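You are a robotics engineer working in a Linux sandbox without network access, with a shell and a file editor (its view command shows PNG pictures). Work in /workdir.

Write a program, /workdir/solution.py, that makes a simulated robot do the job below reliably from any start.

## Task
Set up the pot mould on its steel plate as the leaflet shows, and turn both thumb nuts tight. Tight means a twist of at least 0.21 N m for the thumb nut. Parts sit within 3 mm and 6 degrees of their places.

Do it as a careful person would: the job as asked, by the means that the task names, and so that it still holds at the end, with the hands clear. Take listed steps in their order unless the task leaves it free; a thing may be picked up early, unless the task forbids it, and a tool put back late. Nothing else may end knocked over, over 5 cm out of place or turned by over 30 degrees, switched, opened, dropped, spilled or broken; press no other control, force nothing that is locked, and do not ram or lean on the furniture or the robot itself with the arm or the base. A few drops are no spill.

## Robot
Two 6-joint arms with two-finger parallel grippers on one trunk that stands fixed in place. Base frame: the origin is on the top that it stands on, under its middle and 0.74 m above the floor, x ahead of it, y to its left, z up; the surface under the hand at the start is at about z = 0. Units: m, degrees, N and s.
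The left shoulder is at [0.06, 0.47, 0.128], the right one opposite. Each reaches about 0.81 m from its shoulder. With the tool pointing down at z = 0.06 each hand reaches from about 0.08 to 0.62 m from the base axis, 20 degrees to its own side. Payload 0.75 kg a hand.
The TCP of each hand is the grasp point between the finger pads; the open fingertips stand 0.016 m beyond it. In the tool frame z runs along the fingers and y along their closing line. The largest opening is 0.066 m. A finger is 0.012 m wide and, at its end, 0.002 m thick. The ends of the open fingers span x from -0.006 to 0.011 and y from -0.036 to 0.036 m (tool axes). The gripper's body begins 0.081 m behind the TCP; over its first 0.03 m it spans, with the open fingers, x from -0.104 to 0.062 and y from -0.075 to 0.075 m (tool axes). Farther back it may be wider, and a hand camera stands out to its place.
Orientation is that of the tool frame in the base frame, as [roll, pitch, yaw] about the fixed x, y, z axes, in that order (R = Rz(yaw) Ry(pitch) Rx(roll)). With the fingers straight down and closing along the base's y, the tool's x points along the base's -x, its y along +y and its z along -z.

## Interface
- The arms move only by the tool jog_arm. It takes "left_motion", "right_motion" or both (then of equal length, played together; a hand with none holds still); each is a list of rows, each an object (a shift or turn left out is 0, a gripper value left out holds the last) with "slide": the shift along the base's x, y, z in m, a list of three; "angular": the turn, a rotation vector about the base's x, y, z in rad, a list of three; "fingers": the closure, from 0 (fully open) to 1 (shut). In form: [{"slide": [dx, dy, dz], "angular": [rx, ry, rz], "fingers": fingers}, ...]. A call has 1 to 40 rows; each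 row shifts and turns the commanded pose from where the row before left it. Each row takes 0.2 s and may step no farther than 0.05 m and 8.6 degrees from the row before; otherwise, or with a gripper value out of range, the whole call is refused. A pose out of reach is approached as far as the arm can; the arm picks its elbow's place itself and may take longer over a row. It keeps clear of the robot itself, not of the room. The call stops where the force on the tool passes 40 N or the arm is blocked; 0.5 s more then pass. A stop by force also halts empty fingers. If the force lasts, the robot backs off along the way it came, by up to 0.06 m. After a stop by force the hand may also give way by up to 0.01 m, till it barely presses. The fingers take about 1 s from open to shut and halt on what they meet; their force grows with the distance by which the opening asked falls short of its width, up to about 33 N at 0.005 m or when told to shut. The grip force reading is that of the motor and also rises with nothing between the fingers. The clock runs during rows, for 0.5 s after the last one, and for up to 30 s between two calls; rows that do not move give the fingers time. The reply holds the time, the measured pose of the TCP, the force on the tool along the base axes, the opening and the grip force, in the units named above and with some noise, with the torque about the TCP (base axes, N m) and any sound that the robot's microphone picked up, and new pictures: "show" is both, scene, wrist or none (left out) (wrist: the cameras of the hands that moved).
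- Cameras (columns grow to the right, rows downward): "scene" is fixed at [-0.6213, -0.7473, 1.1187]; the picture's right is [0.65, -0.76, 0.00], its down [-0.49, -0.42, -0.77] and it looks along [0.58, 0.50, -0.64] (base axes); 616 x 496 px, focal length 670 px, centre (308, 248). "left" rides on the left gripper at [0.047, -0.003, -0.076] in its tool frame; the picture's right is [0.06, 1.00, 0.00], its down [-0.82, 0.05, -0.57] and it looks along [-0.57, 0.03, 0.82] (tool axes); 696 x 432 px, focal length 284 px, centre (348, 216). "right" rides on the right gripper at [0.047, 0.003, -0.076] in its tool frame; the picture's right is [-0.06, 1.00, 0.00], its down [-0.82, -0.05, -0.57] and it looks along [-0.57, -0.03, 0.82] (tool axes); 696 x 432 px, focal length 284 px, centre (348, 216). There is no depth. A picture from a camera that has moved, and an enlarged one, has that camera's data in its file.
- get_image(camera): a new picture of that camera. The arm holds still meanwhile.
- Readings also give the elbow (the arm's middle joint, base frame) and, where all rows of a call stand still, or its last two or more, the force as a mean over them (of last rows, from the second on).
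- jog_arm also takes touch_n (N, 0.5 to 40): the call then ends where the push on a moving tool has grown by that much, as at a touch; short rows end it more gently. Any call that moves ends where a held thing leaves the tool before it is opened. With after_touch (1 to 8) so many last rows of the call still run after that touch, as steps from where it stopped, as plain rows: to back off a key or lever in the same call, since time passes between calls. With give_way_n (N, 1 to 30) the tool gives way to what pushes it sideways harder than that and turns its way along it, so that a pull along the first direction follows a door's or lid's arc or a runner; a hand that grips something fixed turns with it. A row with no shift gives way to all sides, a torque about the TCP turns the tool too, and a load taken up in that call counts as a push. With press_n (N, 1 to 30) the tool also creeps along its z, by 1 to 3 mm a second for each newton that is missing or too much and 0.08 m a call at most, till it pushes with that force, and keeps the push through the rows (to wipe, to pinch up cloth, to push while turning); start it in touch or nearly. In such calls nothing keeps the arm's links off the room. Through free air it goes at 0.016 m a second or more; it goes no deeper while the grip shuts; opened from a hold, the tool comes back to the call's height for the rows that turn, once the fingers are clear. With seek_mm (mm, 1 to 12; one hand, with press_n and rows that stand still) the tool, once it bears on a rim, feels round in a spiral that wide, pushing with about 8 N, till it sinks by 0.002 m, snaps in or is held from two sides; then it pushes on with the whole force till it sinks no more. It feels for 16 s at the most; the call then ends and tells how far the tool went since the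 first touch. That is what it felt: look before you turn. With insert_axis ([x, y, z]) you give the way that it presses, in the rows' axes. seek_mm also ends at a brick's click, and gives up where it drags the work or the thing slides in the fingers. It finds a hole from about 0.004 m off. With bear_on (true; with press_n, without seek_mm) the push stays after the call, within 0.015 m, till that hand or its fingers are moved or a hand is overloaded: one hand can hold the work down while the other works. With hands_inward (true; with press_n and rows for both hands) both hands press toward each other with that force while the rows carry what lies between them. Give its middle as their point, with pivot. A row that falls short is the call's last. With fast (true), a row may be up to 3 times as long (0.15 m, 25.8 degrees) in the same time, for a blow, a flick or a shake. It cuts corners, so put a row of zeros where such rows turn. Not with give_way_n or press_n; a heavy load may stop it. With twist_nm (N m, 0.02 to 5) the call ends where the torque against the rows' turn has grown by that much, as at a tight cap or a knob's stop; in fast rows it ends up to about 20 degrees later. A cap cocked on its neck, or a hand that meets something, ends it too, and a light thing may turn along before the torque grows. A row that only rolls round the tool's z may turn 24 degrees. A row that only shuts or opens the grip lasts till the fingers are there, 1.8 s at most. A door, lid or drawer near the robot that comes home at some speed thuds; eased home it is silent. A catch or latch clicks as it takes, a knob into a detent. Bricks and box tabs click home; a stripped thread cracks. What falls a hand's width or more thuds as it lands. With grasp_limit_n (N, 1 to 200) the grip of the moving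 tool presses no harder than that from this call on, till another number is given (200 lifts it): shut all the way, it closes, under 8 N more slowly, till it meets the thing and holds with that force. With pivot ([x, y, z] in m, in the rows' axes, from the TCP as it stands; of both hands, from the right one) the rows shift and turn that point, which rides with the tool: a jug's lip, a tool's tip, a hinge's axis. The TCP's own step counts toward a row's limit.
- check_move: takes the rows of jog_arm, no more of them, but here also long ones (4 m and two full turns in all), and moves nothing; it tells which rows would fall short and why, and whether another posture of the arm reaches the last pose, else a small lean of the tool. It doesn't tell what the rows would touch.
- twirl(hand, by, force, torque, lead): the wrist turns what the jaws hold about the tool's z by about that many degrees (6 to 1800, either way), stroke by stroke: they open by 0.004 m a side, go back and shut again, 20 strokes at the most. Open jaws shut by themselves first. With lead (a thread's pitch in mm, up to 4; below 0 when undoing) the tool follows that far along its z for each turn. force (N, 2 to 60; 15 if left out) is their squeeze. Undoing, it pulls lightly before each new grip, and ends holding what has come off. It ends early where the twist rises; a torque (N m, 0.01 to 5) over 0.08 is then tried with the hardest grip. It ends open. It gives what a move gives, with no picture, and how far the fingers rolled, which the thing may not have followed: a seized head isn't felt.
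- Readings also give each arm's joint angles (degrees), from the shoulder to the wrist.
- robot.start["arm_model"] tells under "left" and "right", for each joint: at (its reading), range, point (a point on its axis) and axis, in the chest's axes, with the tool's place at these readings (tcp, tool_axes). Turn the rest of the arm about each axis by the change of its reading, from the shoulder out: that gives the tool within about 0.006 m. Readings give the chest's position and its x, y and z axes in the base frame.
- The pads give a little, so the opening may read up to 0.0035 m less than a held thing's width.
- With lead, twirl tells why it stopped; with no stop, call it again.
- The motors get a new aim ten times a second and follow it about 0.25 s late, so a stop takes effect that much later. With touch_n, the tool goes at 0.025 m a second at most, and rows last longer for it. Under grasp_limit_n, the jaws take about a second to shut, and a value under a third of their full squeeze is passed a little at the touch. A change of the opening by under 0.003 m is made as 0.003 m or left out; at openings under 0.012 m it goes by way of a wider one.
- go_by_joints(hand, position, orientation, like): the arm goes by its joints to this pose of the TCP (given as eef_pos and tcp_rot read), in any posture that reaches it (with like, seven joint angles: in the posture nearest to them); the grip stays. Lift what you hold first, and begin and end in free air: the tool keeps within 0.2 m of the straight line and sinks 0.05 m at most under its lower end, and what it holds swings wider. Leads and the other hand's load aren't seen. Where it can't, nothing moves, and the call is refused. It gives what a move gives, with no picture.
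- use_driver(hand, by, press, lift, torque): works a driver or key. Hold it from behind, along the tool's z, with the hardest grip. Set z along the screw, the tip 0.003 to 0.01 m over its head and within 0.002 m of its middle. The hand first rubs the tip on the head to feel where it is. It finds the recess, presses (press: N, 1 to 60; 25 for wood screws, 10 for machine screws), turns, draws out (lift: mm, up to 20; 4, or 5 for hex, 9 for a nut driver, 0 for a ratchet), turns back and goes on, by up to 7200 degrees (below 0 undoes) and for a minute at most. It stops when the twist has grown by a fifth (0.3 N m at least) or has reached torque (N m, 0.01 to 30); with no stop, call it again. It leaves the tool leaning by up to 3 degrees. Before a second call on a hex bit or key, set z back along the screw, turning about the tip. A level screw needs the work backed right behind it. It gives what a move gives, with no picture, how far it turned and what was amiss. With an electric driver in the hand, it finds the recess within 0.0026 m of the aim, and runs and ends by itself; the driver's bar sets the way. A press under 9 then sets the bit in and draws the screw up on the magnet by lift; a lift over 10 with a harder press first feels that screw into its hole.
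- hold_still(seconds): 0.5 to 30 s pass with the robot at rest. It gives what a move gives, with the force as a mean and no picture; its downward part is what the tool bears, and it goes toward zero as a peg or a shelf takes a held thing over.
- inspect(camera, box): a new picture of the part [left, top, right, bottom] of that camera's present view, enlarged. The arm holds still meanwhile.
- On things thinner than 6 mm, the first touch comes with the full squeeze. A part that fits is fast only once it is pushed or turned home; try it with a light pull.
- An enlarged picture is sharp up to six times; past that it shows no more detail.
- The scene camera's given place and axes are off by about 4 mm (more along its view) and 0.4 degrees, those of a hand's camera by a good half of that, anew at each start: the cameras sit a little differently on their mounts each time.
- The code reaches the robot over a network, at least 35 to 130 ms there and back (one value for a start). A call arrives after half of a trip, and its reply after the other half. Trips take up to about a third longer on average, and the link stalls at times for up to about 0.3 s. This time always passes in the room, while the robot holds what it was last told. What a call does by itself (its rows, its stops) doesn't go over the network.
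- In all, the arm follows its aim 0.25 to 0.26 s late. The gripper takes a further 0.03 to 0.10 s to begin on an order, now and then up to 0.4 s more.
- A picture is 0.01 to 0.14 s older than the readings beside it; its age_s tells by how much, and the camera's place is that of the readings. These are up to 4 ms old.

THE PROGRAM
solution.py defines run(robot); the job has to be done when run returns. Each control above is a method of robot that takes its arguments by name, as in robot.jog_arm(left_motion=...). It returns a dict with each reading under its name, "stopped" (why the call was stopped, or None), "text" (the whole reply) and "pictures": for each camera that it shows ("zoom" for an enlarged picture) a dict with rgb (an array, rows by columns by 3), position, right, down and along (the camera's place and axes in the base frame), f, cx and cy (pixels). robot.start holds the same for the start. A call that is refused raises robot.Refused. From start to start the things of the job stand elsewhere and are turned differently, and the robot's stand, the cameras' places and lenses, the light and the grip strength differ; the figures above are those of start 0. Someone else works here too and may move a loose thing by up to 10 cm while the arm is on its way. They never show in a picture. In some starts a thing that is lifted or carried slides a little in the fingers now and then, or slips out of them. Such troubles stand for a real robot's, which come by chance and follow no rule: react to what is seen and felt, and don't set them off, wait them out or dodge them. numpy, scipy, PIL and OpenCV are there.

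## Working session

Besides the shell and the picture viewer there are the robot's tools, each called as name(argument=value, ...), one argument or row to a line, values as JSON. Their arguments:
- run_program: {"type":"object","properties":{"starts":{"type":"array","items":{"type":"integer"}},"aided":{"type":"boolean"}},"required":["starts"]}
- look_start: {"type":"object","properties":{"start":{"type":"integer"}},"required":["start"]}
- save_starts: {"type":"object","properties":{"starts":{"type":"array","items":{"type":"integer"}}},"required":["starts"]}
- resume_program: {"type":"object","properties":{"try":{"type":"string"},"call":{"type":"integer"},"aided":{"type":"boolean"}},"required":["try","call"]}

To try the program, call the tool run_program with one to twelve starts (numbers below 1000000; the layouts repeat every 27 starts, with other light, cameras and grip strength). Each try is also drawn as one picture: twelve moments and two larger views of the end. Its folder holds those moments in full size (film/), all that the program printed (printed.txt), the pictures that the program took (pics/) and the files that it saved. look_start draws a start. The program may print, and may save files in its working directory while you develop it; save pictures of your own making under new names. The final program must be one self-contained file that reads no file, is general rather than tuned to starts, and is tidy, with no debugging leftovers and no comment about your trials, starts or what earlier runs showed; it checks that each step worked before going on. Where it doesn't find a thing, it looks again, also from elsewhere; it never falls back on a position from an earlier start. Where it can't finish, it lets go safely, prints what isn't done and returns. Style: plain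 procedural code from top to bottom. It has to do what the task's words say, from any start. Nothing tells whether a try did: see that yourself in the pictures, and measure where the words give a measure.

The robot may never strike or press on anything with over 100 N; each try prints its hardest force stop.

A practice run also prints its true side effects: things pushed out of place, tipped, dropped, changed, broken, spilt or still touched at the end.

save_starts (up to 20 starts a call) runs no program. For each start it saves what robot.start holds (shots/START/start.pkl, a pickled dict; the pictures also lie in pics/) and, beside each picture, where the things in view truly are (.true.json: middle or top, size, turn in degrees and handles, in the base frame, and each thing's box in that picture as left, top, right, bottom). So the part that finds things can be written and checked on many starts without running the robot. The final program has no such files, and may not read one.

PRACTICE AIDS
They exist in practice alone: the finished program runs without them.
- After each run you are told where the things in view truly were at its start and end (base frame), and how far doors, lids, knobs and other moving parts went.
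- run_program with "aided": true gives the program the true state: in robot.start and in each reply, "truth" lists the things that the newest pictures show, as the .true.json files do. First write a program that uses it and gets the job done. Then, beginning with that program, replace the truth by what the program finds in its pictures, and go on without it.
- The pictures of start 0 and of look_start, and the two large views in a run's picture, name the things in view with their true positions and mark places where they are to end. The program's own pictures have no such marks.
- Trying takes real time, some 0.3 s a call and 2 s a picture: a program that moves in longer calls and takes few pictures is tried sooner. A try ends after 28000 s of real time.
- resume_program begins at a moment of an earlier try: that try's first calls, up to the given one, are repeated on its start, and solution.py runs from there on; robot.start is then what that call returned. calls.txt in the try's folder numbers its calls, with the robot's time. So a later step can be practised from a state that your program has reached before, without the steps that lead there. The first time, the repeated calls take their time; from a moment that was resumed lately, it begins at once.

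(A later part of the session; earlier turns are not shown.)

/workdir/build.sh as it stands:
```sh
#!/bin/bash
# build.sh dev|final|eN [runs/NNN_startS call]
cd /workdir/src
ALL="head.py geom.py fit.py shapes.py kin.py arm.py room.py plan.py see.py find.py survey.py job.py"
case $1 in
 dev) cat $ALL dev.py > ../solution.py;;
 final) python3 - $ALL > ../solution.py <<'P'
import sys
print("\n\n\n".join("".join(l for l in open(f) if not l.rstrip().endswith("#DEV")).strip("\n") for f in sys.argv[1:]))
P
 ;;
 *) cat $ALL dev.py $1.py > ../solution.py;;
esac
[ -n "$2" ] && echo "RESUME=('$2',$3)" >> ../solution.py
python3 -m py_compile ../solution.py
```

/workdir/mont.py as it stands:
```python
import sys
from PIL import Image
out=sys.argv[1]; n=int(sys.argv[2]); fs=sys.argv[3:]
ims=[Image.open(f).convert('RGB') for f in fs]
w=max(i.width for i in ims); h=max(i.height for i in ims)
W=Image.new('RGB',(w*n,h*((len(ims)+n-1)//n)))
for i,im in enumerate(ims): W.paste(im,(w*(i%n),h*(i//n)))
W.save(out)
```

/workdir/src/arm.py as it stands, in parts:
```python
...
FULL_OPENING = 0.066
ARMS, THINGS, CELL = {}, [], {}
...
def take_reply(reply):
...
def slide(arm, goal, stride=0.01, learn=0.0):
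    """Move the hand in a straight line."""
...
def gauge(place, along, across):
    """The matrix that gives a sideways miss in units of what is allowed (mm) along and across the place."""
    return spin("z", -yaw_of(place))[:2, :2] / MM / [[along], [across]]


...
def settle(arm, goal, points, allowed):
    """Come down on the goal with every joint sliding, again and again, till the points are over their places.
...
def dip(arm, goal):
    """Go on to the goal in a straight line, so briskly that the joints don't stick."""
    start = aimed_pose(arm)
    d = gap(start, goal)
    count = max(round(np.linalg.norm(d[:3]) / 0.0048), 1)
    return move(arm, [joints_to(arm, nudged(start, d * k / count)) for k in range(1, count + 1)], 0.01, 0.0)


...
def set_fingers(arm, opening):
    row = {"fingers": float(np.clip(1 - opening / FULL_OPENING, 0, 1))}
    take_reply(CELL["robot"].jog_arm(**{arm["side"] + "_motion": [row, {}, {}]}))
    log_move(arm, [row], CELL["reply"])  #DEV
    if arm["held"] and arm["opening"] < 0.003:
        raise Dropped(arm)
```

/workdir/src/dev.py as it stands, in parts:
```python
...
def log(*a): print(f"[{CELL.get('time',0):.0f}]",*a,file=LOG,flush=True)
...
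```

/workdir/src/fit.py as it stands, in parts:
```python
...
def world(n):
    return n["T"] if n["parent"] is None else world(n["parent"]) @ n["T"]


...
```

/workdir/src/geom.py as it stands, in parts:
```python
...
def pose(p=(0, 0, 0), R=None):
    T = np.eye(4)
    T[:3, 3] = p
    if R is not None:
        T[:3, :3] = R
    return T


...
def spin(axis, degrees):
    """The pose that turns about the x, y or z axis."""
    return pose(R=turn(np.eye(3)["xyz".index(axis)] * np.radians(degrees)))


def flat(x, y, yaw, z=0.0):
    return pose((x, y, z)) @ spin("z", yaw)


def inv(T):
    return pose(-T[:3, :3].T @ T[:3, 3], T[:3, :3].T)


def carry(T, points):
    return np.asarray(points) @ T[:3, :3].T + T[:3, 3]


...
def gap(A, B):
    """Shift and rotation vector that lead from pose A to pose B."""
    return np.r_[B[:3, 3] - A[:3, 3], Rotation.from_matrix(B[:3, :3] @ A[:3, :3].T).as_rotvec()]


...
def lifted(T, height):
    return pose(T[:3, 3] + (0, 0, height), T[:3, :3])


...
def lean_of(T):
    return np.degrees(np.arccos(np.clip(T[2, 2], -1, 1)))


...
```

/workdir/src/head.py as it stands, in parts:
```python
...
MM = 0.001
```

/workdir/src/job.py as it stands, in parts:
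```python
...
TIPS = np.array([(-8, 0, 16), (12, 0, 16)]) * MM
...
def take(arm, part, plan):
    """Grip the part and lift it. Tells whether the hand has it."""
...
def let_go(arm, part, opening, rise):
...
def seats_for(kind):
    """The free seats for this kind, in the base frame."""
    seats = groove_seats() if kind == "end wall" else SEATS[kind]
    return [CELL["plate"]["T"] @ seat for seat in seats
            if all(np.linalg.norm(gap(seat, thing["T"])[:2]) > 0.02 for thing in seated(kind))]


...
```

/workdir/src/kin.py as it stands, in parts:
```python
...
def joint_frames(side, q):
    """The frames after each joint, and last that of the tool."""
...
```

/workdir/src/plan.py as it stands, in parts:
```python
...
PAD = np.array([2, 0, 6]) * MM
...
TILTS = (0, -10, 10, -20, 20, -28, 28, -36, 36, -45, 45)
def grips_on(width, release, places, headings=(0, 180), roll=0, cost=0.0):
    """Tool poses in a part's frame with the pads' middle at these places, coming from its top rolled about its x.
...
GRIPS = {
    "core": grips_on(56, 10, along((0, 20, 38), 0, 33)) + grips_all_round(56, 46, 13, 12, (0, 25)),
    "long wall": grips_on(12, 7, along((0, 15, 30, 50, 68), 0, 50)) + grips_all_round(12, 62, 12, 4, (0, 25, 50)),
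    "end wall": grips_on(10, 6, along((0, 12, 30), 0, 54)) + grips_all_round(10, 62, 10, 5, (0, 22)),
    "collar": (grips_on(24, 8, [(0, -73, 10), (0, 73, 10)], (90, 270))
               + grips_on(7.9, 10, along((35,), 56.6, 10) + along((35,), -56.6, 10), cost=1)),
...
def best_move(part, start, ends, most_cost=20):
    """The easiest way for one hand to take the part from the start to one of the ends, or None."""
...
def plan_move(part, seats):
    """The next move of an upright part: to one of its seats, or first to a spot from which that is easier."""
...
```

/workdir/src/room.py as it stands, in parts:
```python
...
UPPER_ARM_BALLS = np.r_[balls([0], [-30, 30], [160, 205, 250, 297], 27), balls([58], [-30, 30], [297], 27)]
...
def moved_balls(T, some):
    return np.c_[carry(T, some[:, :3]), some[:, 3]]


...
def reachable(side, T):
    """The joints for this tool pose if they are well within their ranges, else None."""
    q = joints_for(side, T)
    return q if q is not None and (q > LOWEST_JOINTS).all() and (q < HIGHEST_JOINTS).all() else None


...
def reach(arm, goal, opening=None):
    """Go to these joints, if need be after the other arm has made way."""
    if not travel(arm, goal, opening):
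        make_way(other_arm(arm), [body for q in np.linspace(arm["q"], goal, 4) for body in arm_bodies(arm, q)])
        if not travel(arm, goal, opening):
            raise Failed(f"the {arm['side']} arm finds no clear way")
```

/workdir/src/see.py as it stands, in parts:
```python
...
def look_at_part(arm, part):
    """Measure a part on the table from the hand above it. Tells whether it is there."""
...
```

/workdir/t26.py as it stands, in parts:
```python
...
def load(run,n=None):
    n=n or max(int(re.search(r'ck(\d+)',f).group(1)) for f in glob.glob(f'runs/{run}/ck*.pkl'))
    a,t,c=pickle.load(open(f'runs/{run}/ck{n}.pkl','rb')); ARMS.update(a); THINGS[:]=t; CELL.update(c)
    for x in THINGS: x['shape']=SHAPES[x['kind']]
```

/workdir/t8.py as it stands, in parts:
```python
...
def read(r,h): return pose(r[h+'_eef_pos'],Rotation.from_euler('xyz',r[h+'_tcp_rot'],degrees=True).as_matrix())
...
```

View /workdir/v/a.png

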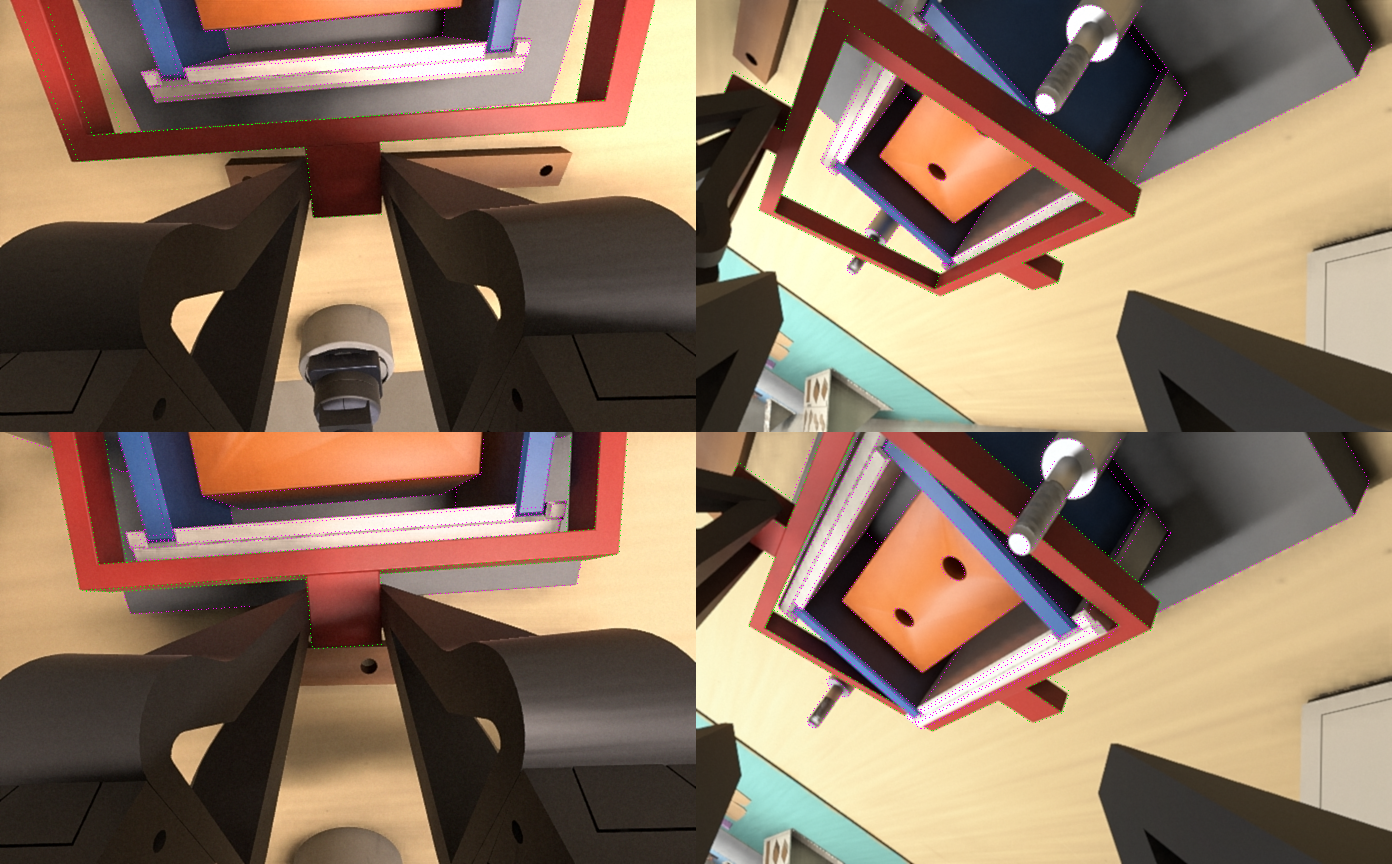

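```bash
cd /workdir && grep -E "CK|PLAN" runs/031_start33/log.txt | awk -F'[][]' '$2>=500 && $2<=570' | cut -c1-100; cat src/e13.py | head -40; cat src/geom.py | sed -n 1,75p
```

```text
[524] CK 305
[524] PLAN collar right seated tilt 0 cost 0.3 [ 0.409 -0.305  0.   ] [ 0.326 -0.03   0.04 ]
[549] CK 317
[549] PLAN collar right seated tilt 0 cost 0.4 [ 0.409 -0.305 -0.   ] [ 0.326 -0.03   0.04 ]
k98 [554] CK 321
[564] PLAN collar right seated tilt 0 cost 0.4 [ 0.357 -0.321  0.   ] [ 0.326 -0.03   0.04 ]
def run(robot):
    start = robot.start
    THINGS[:] = [dict(node(None, SHAPES[kind]), kind=kind) for kind in KINDS]
    CELL.update({"robot": robot, "fixtures": node(pose(), FIXTURES), "plate": THINGS[0], "sightings": [], "floor": 0.1, "back limit": 0.9})
    ARMS.update({side: new_arm(side, start) for side in SHOULDER})
    for arm in ARMS.values():
        move(arm, eased(arm["q"], np.where([0, 1, 1, 0, 1, 0], raised(arm, 0), arm["q"])))
    for arm in ARMS.values(): travel(arm, raised(arm, 10))
    for side,p,yaw,tilt in (("right",(0.27,-0.07,0.15),40,0),("right",(0.27,0.05,0.15),140,10),("left",(0.25,0.13,0.15),0,0)):
        arm=ARMS[side]; goal=pose(p)@spin("z",outward(arm,np.array(p)))@spin("y",-tilt)@spin("z",yaw+180)@spin("x",180)
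        q=reachable(side,goal); log('posture',np.degrees(q).round()); travel(arm,q)
        foot=np.array([(-.037,0,.06),(.037,0,.06)]); res={k:[] for k in 'DEF'}
        for rep in range(21):
            v='DEF'[rep%3]
            q, above = joints_to(arm, goal), joints_to(arm, lifted(goal, 0.01))
            run_up = above - np.where(q >= above - 4e-4, 1, -1) * np.radians(0.55)
            move(arm, [run_up, run_up, above, above, (above + q) / 2, q], 0.008, 0.0)
            err=0.7*np.clip(arm["aim"]-arm["read"],-.04,.04); T0=arm["hand"]["T"]; q0=arm["read"]; out=[]
            lever=np.linalg.norm((goal[:3,3]-SHOULDER[side])[:2])
            if v in 'DF': arm["way"]=arm["way"]*np.array([-.5,1,-.3,-2,-1.5,-1]) if v=='F' else arm["way"]*np.eye(6)[1]
            for k in (0,1,2,3,4):
                if v in 'DF': move(arm,[q+np.eye(6)[1]*0.0025*k/lever],0.006,0.0)
                elif k==4:
                    qq=joints_to(arm,lifted(goal,-0.008)); move(arm,[(q+qq)/2,qq],0.008,0.0)
                T=arm["hand"]["T"]; dz=T0[2,3]-T[2,3]
                E=T0 if v=='E' else tool_pose(side,q0+np.eye(6)[1]*dz/lever)
                out+=[dz*1e3,np.linalg.norm((carry(T,foot)-carry(E,foot))[:,:2],axis=1).max()*1e3]
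            arm["bias"]=arm["bias"]+err
            res[v].append(out); log(v,np.round(out,1),'settle',fmt(gap(goal,T0)),np.degrees(arm['read']-q0).round(2))
        for v in res: log('MEAN',v,np.mean(res[v],0).round(2))
        slide(arm,lifted(goal,0.05)); travel(arm, raised(arm, 10))
# ---------------------------------------------------------------- poses

def pose(p=(0, 0, 0), R=None):
    T = np.eye(4)
    T[:3, 3] = p
    if R is not None:
        T[:3, :3] = R
    return T


def turn(vector):
    return Rotation.from_rotvec(vector).as_matrix()


def spin(axis, degrees):
    """The pose that turns about the x, y or z axis."""
    return pose(R=turn(np.eye(3)["xyz".index(axis)] * np.radians(degrees)))


def flat(x, y, yaw, z=0.0):
    return pose((x, y, z)) @ spin("z", yaw)


def inv(T):
    return pose(-T[:3, :3].T @ T[:3, 3], T[:3, :3].T)


def carry(T, points):
    return np.asarray(points) @ T[:3, :3].T + T[:3, 3]


def carry_all(poses, points):
    return points @ poses[:, :3, :3].transpose(0, 2, 1) + poses[:, None, :3, 3]


def gap(A, B):
    """Shift and rotation vector that lead from pose A to pose B."""
    return np.r_[B[:3, 3] - A[:3, 3], Rotation.from_matrix(B[:3, :3] @ A[:3, :3].T).as_rotvec()]


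def nudged(T, d):
    return pose(T[:3, 3] + d[:3], turn(d[3:]) @ T[:3, :3])


def lifted(T, height):
    return pose(T[:3, 3] + (0, 0, height), T[:3, :3])


def yaw_of(T):
    return np.degrees(np.arctan2(T[1, 0], T[0, 0]))


def lean_of(T):
    return np.degrees(np.arccos(np.clip(T[2, 2], -1, 1)))


def spread(mm, degrees):
    """Six standard deviations, from one or three values each for the shift and the turn."""
    return np.r_[np.ones(3) * mm * MM, np.radians(np.ones(3) * degrees)]


# ---------------------------------------------------------------- shapes (given in mm)

def solid(lower, upper, round_sided=False):
    """The convex solid between two polygons."""
    lower, upper = np.array(lower, float) * MM, np.array(upper, float) * MM
    corners = np.r_[lower, upper]
    hull = ConvexHull(corners)
    planes = hull.equations[np.unique(hull.equations.round(6), axis=0, return_index=True)[1]]
    edges = [(a, b) for ring in (lower, upper) for a, b in zip(ring, np.roll(ring, 1, 0))]
    return {"corners": corners, "planes": planes, "edges": [] if round_sided else edges + list(zip(lower, upper)),
            "facets": corners[hull.simplices], "normals": hull.equations[:, :3]}


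def block(x0, x1, y0, y1, z0, z1, inset=0.0):
```

```bash
cd /workdir && cat > src/e14.py <<'P'
def assemble():
    part=[t for t in THINGS if t["kind"]=="collar"][0]; part.pop("barred",None); part["T"]=flat(0.357,-0.320,135)
    R=CELL["robot"]
    def tilt():
        T=R.get_image(camera='right')['truth']; t=[t for t in T if 'collar' in t['name']]
        return t[0]['tilt'] if t else None
    for y,heading,tl,z in [(y,h,t,10) for y in (-73,73) for h in (90,270) for t in (0,-28,28,-45,45)]:
        g=[g for g,t in zip(grips_on(24,8,[(0,y,z)],(heading,)),TILTS) if t==tl]
        GRIPS["collar"]=g; part.pop("barred",None)
        plan=best_move(part,world(part),[world(part)])
        if not plan or plan["side"]!="right": log("EXP none",y,heading,tl); continue
        arm=ARMS["right"]; start=world(part)
        for _ in range(2):
            if take(arm,part,plan): break
        else: log("EXP not taken"); continue
        inhand=part["T"]; out=[(CELL["reply"]["right_grasp_force"],tilt())]
        for lim in (24,20,16,13,10,8,6):
            if out[-1][1] is None or out[-1][1]>6: break
            take_reply(R.jog_arm(right_motion=[{"fingers":1.0},{},{},{},{},{}],grasp_limit_n=lim)); out.append((CELL["reply"]["right_grasp_force"],tilt()))
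        log("EXP",y,heading,tl,"tool z in part",plan["T"][:3,2].round(2),"x",plan["T"][:3,0].round(2),"tcp",(plan["T"][:3,3]*1e3).round(1),out)
        slide(arm,start@inv(inhand),0.005); take_reply(R.jog_arm(right_motion=[{"fingers":0.45},{},{}],grasp_limit_n=200))
        let_go(arm,part,plan["opening"],0.07); part["T"]=start
        look_at_part(arm,part)
P
./build.sh e14 runs/031_start33 321
```

```text
(no output)
```

resume_program(
  try="031_start33",
  call=321,
  aided=true,
)

```text
start 33: the program ran to its end; ended at 887 s after 199 calls; force stops 0; side effects: none; picture: runs/032_start33/film.png
truly, at the start (base frame, m): mould plate middle [0.327, -0.029, 0.051], turned -92.0 degrees; mould core middle [0.522, -0.107, 0.023], turned 130.0 degrees; long wall middle [0.129, 0.272, 0.031], turned -6.0 degrees; end wall middle [0.318, 0.278, 0.031], turned -81.0 degrees; long wall middle [0.143, 0.158, 0.031], turned -125.0 degrees; end wall middle [0.311, 0.165, 0.031], turned -97.0 degrees; collar middle [0.41, -0.305, 0.006], turned 133.0 degrees; clamp bar middle [0.201, -0.061, 0.007], turned -95.0 degrees; drain pin middle [0.417, 0.206, 0.03], turned 148.0 degrees; drain pin middle [0.353, 0.171, 0.03], turned 81.0 degrees; thumb nut middle [0.265, 0.386, 0.009], turned 5.0 degrees; thumb nut middle [0.419, 0.154, 0.009], turned 64.0 degrees; pin holder middle [0.418, 0.305, 0.011], turned -90.0 degrees; leaflet middle [0.591, 0.244, 0.133], turned -91.0 degrees
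truly, at the end (base frame, m): mould plate middle [0.327, -0.029, 0.051], turned -92.0 degrees; mould core middle [0.327, -0.029, 0.033], turned 88.0 degrees; long wall middle [0.375, -0.031, 0.041], turned 88.0 degrees; end wall middle [0.33, 0.037, 0.041], turned -2.0 degrees; long wall middle [0.279, -0.027, 0.041], turned -92.0 degrees; end wall middle [0.324, -0.095, 0.041], turned 178.0 degrees; collar middle [0.361, -0.317, 0.006], turned 134.0 degrees; clamp bar middle [0.201, -0.061, 0.007], turned -95.0 degrees; drain pin middle [0.417, 0.206, 0.03], turned 148.0 degrees; drain pin middle [0.353, 0.171, 0.03], turned 81.0 degrees; thumb nut middle [0.265, 0.386, 0.009], turned 5.0 degrees; thumb nut middle [0.419, 0.154, 0.009], turned 64.0 degrees; pin holder middle [0.418, 0.305, 0.011], turned -90.0 degrees; leaflet middle [0.591, 0.244, 0.133], turned -91.0 degrees
```

```bash
cd /workdir && grep -E "EXP|gripped|!!" runs/032_start33/log.txt | cut -c1-250
```

```text
[570]   gripped 0.0235  -0.3   1.2  -0.7 /  0.1  -0.2  -0.0
[580] EXP -73 90 0 tool z in part [ 0. -0. -1.] x [0. 1. 0.] tcp [ -0. -75.  19.] [(22.1, 0), (21.8, 0), (21.5, 0), (13.8, 21)]
[608]   gripped 0.0235  -1.4  -0.1  -1.7 /  0.0  -0.0   0.1
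[617] EXP -73 90 -28 tool z in part [ 0.    0.47 -0.88] x [0.   0.88 0.47] tcp [ -0.  -79.9  18.8] [(22.5, 6), (21.8, 6), (22.0, 6), (13.4, 21)]
[642]   gripped 0.0235  -0.6   0.5  -0.7 / -0.3  -0.3   0.3
[652] EXP -73 90 28 tool z in part [ 0.   -0.47 -0.88] x [ 0.    0.88 -0.47] tcp [ -0.  -69.1  21.5] [(21.7, 1), (22.2, 2), (21.6, 2), (12.5, 22)]
k6 [664] EXP none -73 90 -45
[664] EXP none -73 90 45
[683]   gripped 0.0235  -1.1  -0.6  -1.2 / -0.0   0.1   0.4
[693] EXP -73 270 0 tool z in part [-0.  0. -1.] x [-0. -1.  0.] tcp [  0. -71.  19.] [(22.1, 1), (21.6, 1), (21.7, 0), (13.5, 21)]
[723]   gripped 0.0235   0.7  -1.4  -1.2 / -0.6   0.0  -0.4
[728] EXP -73 270 -28 tool z in part [-0.   -0.47 -0.88] x [-0.   -0.88  0.47] tcp [  0.  -66.1  18.8] [(22.2, 20)]
k10 [739] EXP none -73 270 28
[739] EXP none -73 270 -45
[739] EXP none -73 270 45
[762]   gripped 0.0235  -0.9   0.1  -1.2 /  0.2   0.2   0.0
[771] EXP 73 90 0 tool z in part [ 0. -0. -1.] x [0. 1. 0.] tcp [-0. 71. 18.] [(21.8, 0), (22.1, 0), (21.9, 0), (13.1, 22)]
[796]   gripped 0.0235  -0.5   0.0   0.4 /  0.1   0.0   0.0
[800] EXP 73 90 -28 tool z in part [ 0.    0.47 -0.88] x [0.   0.88 0.47] tcp [-0.  66.1 18.8] [(22.5, 21)]
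[831]   gripped 0.0235  -2.4  -2.8  -1.4 / -0.6   0.2   0.1
[835] EXP 73 90 28 tool z in part [ 0.   -0.47 -0.88] x [ 0.    0.88 -0.47] tcp [-0.  76.9 21.5] [(21.9, 22)]
k16 [847] EXP none 73 90 -45
[847] EXP none 73 90 45
[866]   gripped 0.0235  -0.9   0.1  -1.0 / -0.1   0.1  -0.2
[876] EXP 73 270 0 tool z in part [-0.  0. -1.] x [-0. -1.  0.] tcp [ 0. 75. 18.] [(21.8, 0), (22.0, 0), (22.1, 0), (13.5, 23)]
k18 [887] EXP none 73 270 -28
[887] EXP none 73 270 28
[887] EXP none 73 270 -45
[887] EXP none 73 270 45
```

```bash
cd /workdir && cat > src/e14.py <<'P'
def assemble():
    part=[t for t in THINGS if t["kind"]=="collar"][0]; part.pop("barred",None); part["T"]=flat(0.357,-0.320,135)
    R=CELL["robot"]; arm=ARMS["right"]
    def tilt():
        T=R.get_image(camera='right')['truth']; t=[t for t in T if 'collar' in t['name']]
        return t[0]['tilt'] if t else None
    configs=[((0,-73),90,0,0.3,24),((0,-73),90,0,2.5,24),((0,-73),90,0,5,24),((0,-73),90,8,0.3,24),((0,-73),90,-8,0.3,24),((0,-70),270,0,0.3,24),((0,-70),90,0,0.3,24),
             ((0,-68.65),0,0,2,31.9),((82.65,25),90,0,2,7.9),((24,-56.65),0,0,2,7.9)]
    for xy,heading,tl,c,w in configs:
        G=pose(np.r_[xy,10]*MM)@spin("z",heading)@spin("y",tl)@spin("x",180)@pose(-PAD)
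        G=lifted(G,c*MM-carry(G,[(-0.0015,0,0.016),(0.009,0,0.016)])[:,2].min())
        lo,hi=4,22; out=[]
        for k in range(4):
            lim=(lo+hi)/2
            goal=world(part)@G
            if reachable("right",lifted(goal,0.08)) is None: G=G@pose(PAD)@spin("z",180)@pose(-PAD); goal=world(part)@G
            reach(arm,reachable("right",lifted(goal,0.08)),FULL_OPENING); look_at_part(arm,part); goal=world(part)@G
            set_fingers(arm,(w+14)*MM)
            slide(arm,lifted(goal,0.028),learn=1.0); settle(arm,lifted(goal,0.018),TIPS,gauge(goal,1.2,0.7)); dip(arm,goal)
            z=gap(goal,arm["hand"]["T"])[2]
            take_reply(R.jog_arm(right_motion=[{"fingers":1.0},{},{},{},{},{}],grasp_limit_n=lim)); f=CELL["reply"]["right_grasp_force"]
            slide(arm,lifted(goal,0.035),0.006); R.hold_still(seconds=2); t=tilt(); out.append((round(lim,1),f,t,round(z*1e3,1)))
            slide(arm,goal,0.006); take_reply(R.jog_arm(right_motion=[{"fingers":1-(w+14)/66},{},{}],grasp_limit_n=200)); slide(arm,lifted(goal,0.08))
            if t is not None and t<3: hi=lim
            else: lo=lim
        log("EXP",xy,heading,tl,c,out)
P
./build.sh e14 runs/031_start33 321
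```

```text
(no output)
```

resume_program(
  try="031_start33",
  call=321,
  aided=true,
)

```text
start 33: the program ran to its end; ended at 1576 s after 490 calls; force stops 0; side effects: none; picture: runs/033_start33/film.png
truly, at the start (base frame, m): mould plate middle [0.327, -0.029, 0.051], turned -92.0 degrees; mould core middle [0.522, -0.107, 0.023], turned 130.0 degrees; long wall middle [0.129, 0.272, 0.031], turned -6.0 degrees; end wall middle [0.318, 0.278, 0.031], turned -81.0 degrees; long wall middle [0.143, 0.158, 0.031], turned -125.0 degrees; end wall middle [0.311, 0.165, 0.031], turned -97.0 degrees; collar middle [0.41, -0.305, 0.006], turned 133.0 degrees; clamp bar middle [0.201, -0.061, 0.007], turned -95.0 degrees; drain pin middle [0.417, 0.206, 0.03], turned 148.0 degrees; drain pin middle [0.353, 0.171, 0.03], turned 81.0 degrees; thumb nut middle [0.265, 0.386, 0.009], turned 5.0 degrees; thumb nut middle [0.419, 0.154, 0.009], turned 64.0 degrees; pin holder middle [0.418, 0.305, 0.011], turned -90.0 degrees; leaflet middle [0.591, 0.244, 0.133], turned -91.0 degrees
truly, at the end (base frame, m): mould plate middle [0.327, -0.029, 0.051], turned -92.0 degrees; mould core middle [0.327, -0.029, 0.033], turned 88.0 degrees; long wall middle [0.375, -0.031, 0.041], turned 88.0 degrees; end wall middle [0.33, 0.037, 0.041], turned -2.0 degrees; long wall middle [0.279, -0.027, 0.041], turned -92.0 degrees; end wall middle [0.324, -0.095, 0.041], turned 178.0 degrees; collar middle [0.31, -0.307, 0.006], turned 137.0 degrees; clamp bar middle [0.201, -0.061, 0.007], turned -95.0 degrees; drain pin middle [0.417, 0.206, 0.03], turned 148.0 degrees; drain pin middle [0.353, 0.171, 0.03], turned 81.0 degrees; thumb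 nut middle [0.265, 0.386, 0.009], turned 5.0 degrees; thumb nut middle [0.419, 0.154, 0.009], turned 64.0 degrees; pin holder middle [0.418, 0.305, 0.011], turned -90.0 degrees; leaflet middle [0.591, 0.244, 0.133], turned -91.0 degrees
Not done: the right arm finds no clear way
```

```bash
cd /workdir && grep -E "EXP|!!" runs/033_start33/log.txt | cut -c1-200 | head -30
```

```text
[680] EXP (0, -73) 90 0 0.3 [(13.0, 12.5, 11, np.float64(0.4)), (17.5, 17.0, 11, np.float64(0.6)), (19.8, 21.9, 1, np.float64(-0.2)), (18.6, 16.9, 11, np.float64(0.7))]
[795] EXP (0, -73) 90 0 2.5 [(13.0, 12.6, 11, np.float64(0.9)), (17.5, 17.1, 11, np.float64(0.2)), (19.8, 21.7, 0, np.float64(-0.7)), (18.6, 17.2, 11, np.float64(-0.5))]
[906] EXP (0, -73) 90 0 5 [(13.0, 13.4, 11, np.float64(0.7)), (17.5, 17.8, 11, np.float64(-0.1)), (19.8, 21.5, 10, np.float64(0.9)), (20.9, 21.7, 10, np.float64(0.2))]
[1032] EXP (0, -73) 90 8 0.3 [(13.0, 13.0, 11, np.float64(-0.1)), (17.5, 17.4, 11, np.float64(0.0)), (19.8, 22.3, 0, np.float64(-0.2)), (18.6, 16.9, 11, np.float64(0.9))]
[1140] EXP (0, -73) 90 -8 0.3 [(13.0, 12.3, 11, np.float64(0.1)), (17.5, 17.7, 11, np.float64(0.6)), (19.8, 22.2, 1, np.float64(0.4)), (18.6, 17.2, 11, np.float64(1.0))]
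[1247] EXP (0, -70) 270 0 0.3 [(13.0, 13.1, 11, np.float64(0.8)), (17.5, 16.9, 10, np.float64(1.7)), (19.8, 21.6, 1, np.float64(2.0)), (18.6, 17.0, 11, np.float64(1.4))]
[1363] EXP (0, -70) 90 0 0.3 [(13.0, 12.4, 10, np.float64(1.8)), (17.5, 17.8, 11, np.float64(0.6)), (19.8, 22.2, 1, np.float64(0.7)), (18.6, 18.1, 10, np.float64(1.2))]
[1538] EXP (0, -68.65) 0 0 2 [(13.0, 12.8, 1, np.float64(1.7)), (8.5, 8.2, 1, np.float64(-0.2)), (6.2, 3.8, 0, np.float64(10.9)), (5.1, 4.4, 0, np.float64(10.3))]
k33 [1550]   !! right 44 ["right hand out of reach, approached as far as the arm can: row 27 (row 27: the arm would meet the robot's body; short by 0.007 m and 0.0 degrees)"]
[1551]   !! right 31 ["right hand out of reach, approached as far as the arm can: row 1 (row 1: the arm would meet the robot's body; short by 0.007 m and 1.0 degrees)"]
[1552]   !! right 37 ["right hand out of reach, approached as far as the arm can: row 1 (row 1: the arm would meet the robot's body; short by 0.007 m and 0.0 degrees)"]
[1555]   !! right 30 ["right hand out of reach, approached as far as the arm can: row 1 (row 1: the arm would meet the robot's body; short by 0.009 m and 1.0 degrees)"]
[1558]   !! right 31 ["right hand out of reach, approached as far as the arm can: row 1 (row 1: the arm would meet the robot's body; short by 0.01 m and 1.0 degrees)"]
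[1561]   !! right 19 ["right hand out of reach, approached as far as the arm can: row 1 (row 1: the arm would meet the robot's body; short by 0.02 m and 1.0 degrees)"]
[1563]   !! right 31 ["right hand out of reach, approached as far as the arm can: row 1 (row 1: the arm would meet the robot's body; short by 0.024 m and 2.0 degrees)"]
[1565]   !! right 31 ["right hand out of reach, approached as far as the arm can: row 1 (row 1: the arm would meet the robot's body; short by 0.025 m and 2.0 degrees)"]
[1567]   !! right 31 ["right hand out of reach, approached as far as the arm can: row 1 (row 1: the arm would meet the robot's body; short by 0.022 m and 2.0 degrees)"]
[1573]   !! right 31 ["right hand out of reach, approached as far as the arm can: row 1 (row 1: the arm would meet the robot's body; short by 0.023 m and 2.0 degrees)"]
[1575]   !! right 31 ["right hand out of reach, approached as far as the arm can: row 1 (row 1: the arm would meet the robot's body; short by 0.024 m and 2.0 degrees)"]
[1576]   !! right 31 ["right hand out of reach, approached as far as the arm can: row 1 (row 1: the arm would meet the robot's body; short by 0.024 m and 2.0 degrees)"]
```

```bash
cd /workdir; grep -vE "settle|try |likely" runs/031_start47/log.txt | awk -F'[][]' '$2>=900 && $2<=945' | cut -c1-150 | head -24; grep -vE "settle|try |likely" runs/031_start43/log.txt | awk -F'[][]' '$2>=660 && $2<=690' | cut -c1-150 | head; cat t26.py
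```

```text
[900]    lower -4.6 lag -2.0   0.0   0.3   4.2 / -0.1  -0.0  -0.1 [3.3, 1.8, 12.7]
[900]   work bar   0.0  -0.2   0.0 /  1.0  -0.1  -0.2 hand  -0.1   0.5   0.5 / -0.1   0.1  -0.0 [0.96 0.96] [0.72 0.66 0.83 0.72 0.33 0.65 0.92] [588.
k131 k132 [900]   held at  -0.0  -0.5   0.0 /  1.2  -0.0  -0.1
[908]   work bar  -0.0   0.8  -0.0 / -0.0  -0.0  -0.1 hand  -0.0   0.2  -0.1 / -0.1   0.1  -0.0 [0.95 0.95] [0.81 0.83 0.88 0.74 0.41 0.59 0.9 ] [638.
k133 k134 [908]   RESULT bar True True  -0.0  -0.8  -0.0 /  0.0   0.0  -0.1 TRUE clamp bar [0.478, -0.095, 0.079] yaw -177.0 tilt 0 [0.072, 0.086]
[908] CK 467
[908] PLAN pin left transfer tilt 0 cost 2.8 [ 0.221  0.344 -0.   ] [ 0.09 -0.    0.  ]
[920]   !! left 17 ['the left upper arm leant on something, up to 24 N']
[920]   look pin  -0.3   0.6  -0.0 /  0.0  -0.0  -1.6 hand   0.0  -0.0   0.4 / -0.1   0.1   0.0 [0.96] [82.]
k135 [922]   !! left 1 ['the left upper arm leant on something, up to 37 N']
[923]   !! left 6 ['the left upper arm leant on something, up to 40 N', 'stopped in row 3 (left hand): the arm was blocked (upper arm on something out
[923]   at grip False  -1.8   2.4  54.1 /  0.7   0.4   1.3
[923]   gripped 0.0341  -1.8   2.4  54.1 /  0.7   0.4   1.3
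[924]   !! left 1 ['the left upper arm leant on something, up to 8 N']
[926]   !! left 3 ['the left upper arm leant on something, up to 22 N']
[926] CK 475
[926] PLAN pin left transfer tilt 0 cost 2.8 [ 0.417  0.207 -0.   ] [ 0.09 -0.    0.  ]
[928]   !! right 8 ['the left upper arm leant on something, up to 28 N']
[932]   !! left 13 ['the left upper arm leant on something, up to 25 N']
[932]   look pin  -0.8   0.3  -0.0 / -0.0  -0.0  -0.1 hand  -0.0  -0.0   0.3 /  0.1   0.1   0.0 [0.96] [75.]
[940]   at grip True  -0.3  -0.4  -0.8 / -0.1   0.1  -0.1
[942]   gripped 0.0165  -0.5  -0.5  -2.0 / -0.3  -0.0  -0.1
[660]    lower -1.7 lag 0.4  -0.7  -0.9   1.8 / -0.1   0.0   0.0 [1.4, 3.4, 12.5]
[661]    lower -6.2 lag 0.9  -0.7  -0.9   6.3 /  0.1  -0.1   0.0 [1.6, 5.8, 20.0]
[662]   work bar  -0.0  -0.1   0.2 /  0.5   0.3  -0.0 hand   0.2   0.1   0.1 / -0.0   0.0  -0.0 [0.96 0.96] [0.94 0.81 1.   0.84 0.66 0.77 0.72] [555.
k116 k117 [662]   held at   0.7  -0.4  -0.0 /  0.5  -0.0   0.0
[670]   work bar  -0.6  -0.6  -0.0 /  0.0  -0.0  -0.0 hand  -0.7  -0.3   0.4 / -0.1  -0.2  -0.0 [0.95 0.96] [0.93 0.93 0.99 0.83 0.79 0.72 0.66] [603.
k118 k119 [670]   RESULT bar True True   0.6  -0.6  -0.0 /  0.0   0.0  -0.0 TRUE clamp bar [0.181, -0.066, 0.079] yaw 87.0 tilt 0 [0.072, 0.086]
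[670] CK 384
[670] PLAN pin left seated tilt 20 cost 0.9 [ 0.168  0.353 -0.   ] [ 0.185 -0.039  0.044]
[680]   !! left 24 ['the left upper arm leant on something, up to 6 N']
[680]   look pin  -0.1  -0.4  -0.0 /  0.1  -0.1  -0.0 hand   0.0   0.0   0.1 / -0.2   0.2  -0.0 [1.] [62.]
import pickle,sys,glob,re
exec(open('solution.py').read().replace("LOG=open('log.txt','w')","LOG=sys.stdout"))
def load(run,n=None):
    n=n or max(int(re.search(r'ck(\d+)',f).group(1)) for f in glob.glob(f'runs/{run}/ck*.pkl'))
    a,t,c=pickle.load(open(f'runs/{run}/ck{n}.pkl','rb')); ARMS.update(a); THINGS[:]=t; CELL.update(c)
    for x in THINGS: x['shape']=SHAPES[x['kind']]
```

```bash
cd /workdir && cat > t27.py <<'P'
exec(open('t26.py').read())
for run,n,xy in (('031_start47',467,(0.221,0.344)),('031_start43',384,(0.168,0.353))):
    load(run,n)
    part=min([t for t in THINGS if t['kind']=='pin'],key=lambda t:np.linalg.norm(world(t)[:2,3]-xy))
    plan=plan_move(part,seats_for('pin'))
    print(run,plan['side'],180-lean_of(plan['T']),'errors',np.degrees(ARMS['left']['errors'][:3]).round(1))
    for q in plan['up'][::-3]:
        f=joint_frames('left',q); b=moved_balls(f[1],UPPER_ARM_BALLS)
        k=(b[:,1]+b[:,3]).argmax()
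        print(np.degrees(q).round(),'max y',(b[k]).round(3),(b[k,1]+b[k,3]).round(3))
P
python3 t27.py; grep -h "leant" runs/0[0-2]*/log.txt runs/030*/log.txt | wc -l; grep -l "upper arm leant" runs/*/log.txt; python3 - <<'P'
import json,glob
for s in range(27):
    L=json.load(open(f'/workdir/shots/{s}/pics/000_scene.true.json')); L=L if isinstance(L,list) else L['things']
    d={x['name']:x['centre'] for x in L}
    print(s,d['pin holder'][:2],d['leaflet'][:2],end=' | ')
P
```

```text
031_start47 left 0.0 errors [-1.1  0.1 -0. ]
[-38. -26. 136.   0.  70. -33.] max y [-0.024  0.573  0.395  0.027] 0.6
[-38. -22. 141.   0.  62. -33.] max y [-0.011  0.563  0.403  0.027] 0.59
031_start43 left 20.0 errors [ 0.6  0.5 -0.4]
[-24. -30. 141. -18.  79. -57.] max y [-0.065  0.558  0.385  0.027] 0.585
[-24. -26. 146. -19.  71. -54.] max y [-0.048  0.551  0.394  0.027] 0.578
6
runs/030_start47/log.txt
runs/031_start43/log.txt
runs/031_start47/log.txt
0 [0.418, 0.305] [0.597, 0.268] | 1 [0.418, 0.305] [0.594, 0.25] | 2 [0.318, 0.355] [0.467, 0.372] | 3 [0.368, 0.355] [0.547, 0.297] | 4 [0.368, 0.355] [0.547, 0.303] | 5 [0.418, 0.305] [0.594, 0.25] | 6 [0.418, 0.305] [0.591, 0.244] | 7 [0.418, 0.305] [0.597, 0.236] | 8 [0.418, 0.305] [0.594, 0.25] | 9 [0.368, 0.355] [0.51, 0.311] | 10 [0.418, 0.305] [0.594, 0.25] | 11 [0.368, 0.355] [0.541, 0.234] | 12 [0.318, 0.305] [0.476, 0.308] | 13 [0.368, 0.305] [0.546, 0.307] | 14 [0.468, 0.355] [0.64, 0.336] | 15 [0.418, 0.305] [0.597, 0.209] | 16 [0.218, 0.305] [0.365, 0.309] | 17 [0.368, 0.355] [0.54, 0.276] | 18 [0.418, 0.305] [0.598, 0.247] | 19 [0.468, 0.355] [0.619, 0.37] | 20 [0.418, 0.305] [0.595, 0.25] | 21 [0.418, 0.305] [0.602, 0.242] | 22 [0.368, 0.355] [0.544, 0.3] | 23 [0.368, 0.355] [0.544, 0.3] | 24 [0.468, 0.355] [0.651, 0.274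] | 25 [0.368, 0.355] [0.544, 0.3] | 26 [0.418, 0.305] [0.585, 0.314] | 
```

```bash
cd /workdir && grep -vE "settle|try |likely" runs/031_start39/log.txt | awk -F'[][]' '$2>=748 && $2<=892' | cut -c1-150 | head -24; ls runs/031_start39/k12[4-9]*
```

```text
[748]   work collar  -0.2   0.7   0.2 /  0.2  -0.2   0.3 hand  -0.3  -0.5  -0.4 /  0.4  -0.0   0.0 [0.87 0.92] [0.74 0.96 0.61 0.82 0.84 0.7 ] [437. 5
k122 k123 [748]   RESULT collar True True   0.2  -0.7   0.2 / -0.2   0.2   0.3 TRUE collar [0.396, -0.081, 0.046] yaw 2.0 tilt 0 [0.04, 0.052]
[748] CK 406
[748] PLAN bar right seated tilt 20 cost 1.1 [ 0.108 -0.02  -0.   ] [ 0.4   -0.082  0.072]
[757]   look bar   4.8  -2.5   0.1 /  0.1   0.0  -0.5 hand   0.0   0.1  -1.4 / -0.2   0.0   0.0 [0.73] [160.]
[766]   at grip True  -0.4   0.7   1.2 / -0.1   0.2   0.3
[767]   gripped 0.0251   0.5   0.0   0.6 / -0.1  -0.0   0.2
[772]   lifted 0.0251   0.6  -0.0  -5.0 / -0.9   0.0  -0.1
[776]   work bar  -0.2  -0.2   0.5 /  0.6  -0.1  -0.1 hand  -0.4  -1.0  -0.1 /  0.3  -0.1  -0.2 [0.53 0.57] [0.93 0.83 0.95 0.64 0.67 0.89 0.56] [624.
[793]   work bar  -2.5  -0.1   0.7 / -0.1  -6.7  -0.1 hand  -0.2  -0.0  -0.2 / -0.2  -0.2  -0.1 [0.22 0.56] [0.91 0.67 0.83 0.61 0.66 0.9  0.7 ] [633.
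k127 k128 [793]   line up   2.1  -0.0  -2.7 / -0.3  -7.0   0.1 miss 4.77
[828]   work bar   0.0   0.1  -0.3 / -0.0  -5.2   0.4 hand   0.4   0.2  -0.1 /  0.1   0.1   0.0 [0.24 0.58] [0.94 0.75 0.82 0.66 0.71 0.9  0.67] [635.
k129 k130 [828]   line up   1.5  -1.2  -0.2 /  0.0  -5.2  -0.5 miss 4.01
[863]   work bar   0.6   0.0  -0.1 /  0.1  -0.2   0.1 hand  -0.3   0.1  -0.0 / -0.1   0.1   0.1 [0.58 0.58] [0.91 0.83 0.87 0.58 0.7  0.9  0.74] [634.
k131 k132 [863]   line up  -0.5  -2.1  -3.1 / -0.5   0.0  -0.0 miss 3.70
[871]   work bar   0.3  -0.1  -0.1 /  0.0   0.3  -0.2 hand  -0.2   0.1   0.1 / -0.0  -0.1  -0.0 [0.52 0.53] [0.95 0.84 0.75 0.59 0.69 0.87 0.72] [635.
k133 k134 [871]   line up  -0.0  -0.2   2.4 / -0.1   0.1   0.3 miss 1.30
[874]   work bar  -0.3   0.1   0.1 /  0.1  -0.1   0.1 hand   0.3  -0.1   0.0 /  0.0  -0.0   0.0 [0.58 0.58] [0.93 0.8  0.72 0.6  0.78 0.9  0.74] [632.
k135 k136 [874]   dip bar [3.5 3.5 3.3 3.3]   0.4   0.1  26.6 / -0.0  -0.1   0.4
[877]    lower 18.4 lag 3.7  -0.5  -0.9   2.5 /  0.0  -0.1   0.4 [3.8, 3.2, 5.9]
[878]    lower 13.9 lag 2.7  -0.4  -0.6   3.1 /  0.1  -0.2   0.5 [4.0, 3.6, 6.5]
[879]    lower 9.4 lag 3.1  -0.4  -0.7   3.7 /  0.0  -0.1   0.2 [2.3, 2.1, 5.2]
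[880]    lower 4.9 lag 3.6  -0.4  -0.2   4.0 /  0.1  -0.1   0.3 [2.8, 2.6, 5.7]
[881]    lower 0.4 lag 4.0  -0.4  -0.0   3.6 /  0.1  -0.1   0.3 [3.2, 3.9, 6.5]
runs/031_start39/k124_look.png
runs/031_start39/k125_work.png
runs/031_start39/k126_work.png
runs/031_start39/k127_work.png
runs/031_start39/k128_work.png
runs/031_start39/k129_work.png
```

```bash
cd /workdir && rm -f v/a.png; python3 mont.py v/a.png 2 runs/031_start39/k124_* runs/031_start39/k125_* runs/031_start39/k126_* runs/031_start39/k140_*; python3 - <<'P'
import glob,re,collections,numpy as np
L=collections.defaultdict(list); Wk=collections.defaultdict(list)
for f in sorted(glob.glob('/workdir/runs/03[01]_*/log.txt')):
    for l in open(f):
        m=re.search(r'  look (\D+?) +-?\d.*\[(.*?)\] \[',l)
        if m: L[m[1]].append((max(map(float,m[2].split())),f[14:25]))
        m=re.search(r'  work (\D+?) +-?\d.*?\[(.*?)\] \[',l)
        if m: Wk[m[1]].append((max(map(float,m[2].split())),f[14:25]))
for k,v in L.items(): v.sort(); print('look',k,len(v),[(a,b[2]+b[-2:]) for a,b in v[:9]])
for k,v in Wk.items(): print('work',k,len(v),np.percentile([a for a,b in v],[0,2,10,25,50]).round(2))
P
```

```text
look core 21 [(0.33, '038'), (0.93, '038'), (0.95, '043'), (0.95, '138'), (0.95, '140'), (0.97, '143'), (0.98, '040'), (0.99, '029'), (1.0, '033')]
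look long wall 47 [(0.69, '133'), (0.71, '140'), (0.72, '040'), (0.74, '140'), (0.75, '034'), (0.75, '134'), (0.76, '134'), (0.78, '033'), (0.79, '133')]
look end wall 45 [(0.61, '039'), (0.68, '047'), (0.69, '139'), (0.7, '047'), (0.7, '129'), (0.7, '133'), (0.71, '147'), (0.72, '147'), (0.74, '140')]
look collar 21 [(0.06, '133'), (0.52, '133'), (0.54, '133'), (0.55, '133'), (0.73, '133'), (0.83, '140'), (0.95, '129'), (0.96, '033'), (0.96, '039')]
look bar 15 [(0.01, '140'), (0.44, '134'), (0.73, '139'), (0.95, '129'), (0.97, '140'), (0.97, '140'), (0.98, '047'), (0.99, '039'), (1.0, '033')]
look pin 34 [(0.27, '139'), (0.79, '143'), (0.88, '129'), (0.89, '043'), (0.9, '129'), (0.9, '139'), (0.91, '033'), (0.91, '047'), (0.91, '140')]
look nut 25 [(0.89, '129'), (0.93, '129'), (0.95, '134'), (0.96, '138'), (0.97, '047'), (0.97, '134'), (0.98, '033'), (0.98, '034'), (0.98, '043')]
work core 105 [0.59 0.9  0.93 0.95 0.97]
work long wall 331 [0.63 0.68 0.74 0.79 0.87]
work end wall 301 [0.48 0.66 0.76 0.83 0.91]
work collar 179 [0.26 0.3  0.7  0.75 0.8 ]
work bar 72 [0.53 0.56 0.66 0.95 0.96]
work pin 176 [0.24 0.73 0.85 0.91 0.93]
work nut 245 [0.32 0.75 0.92 0.94 0.95]
```

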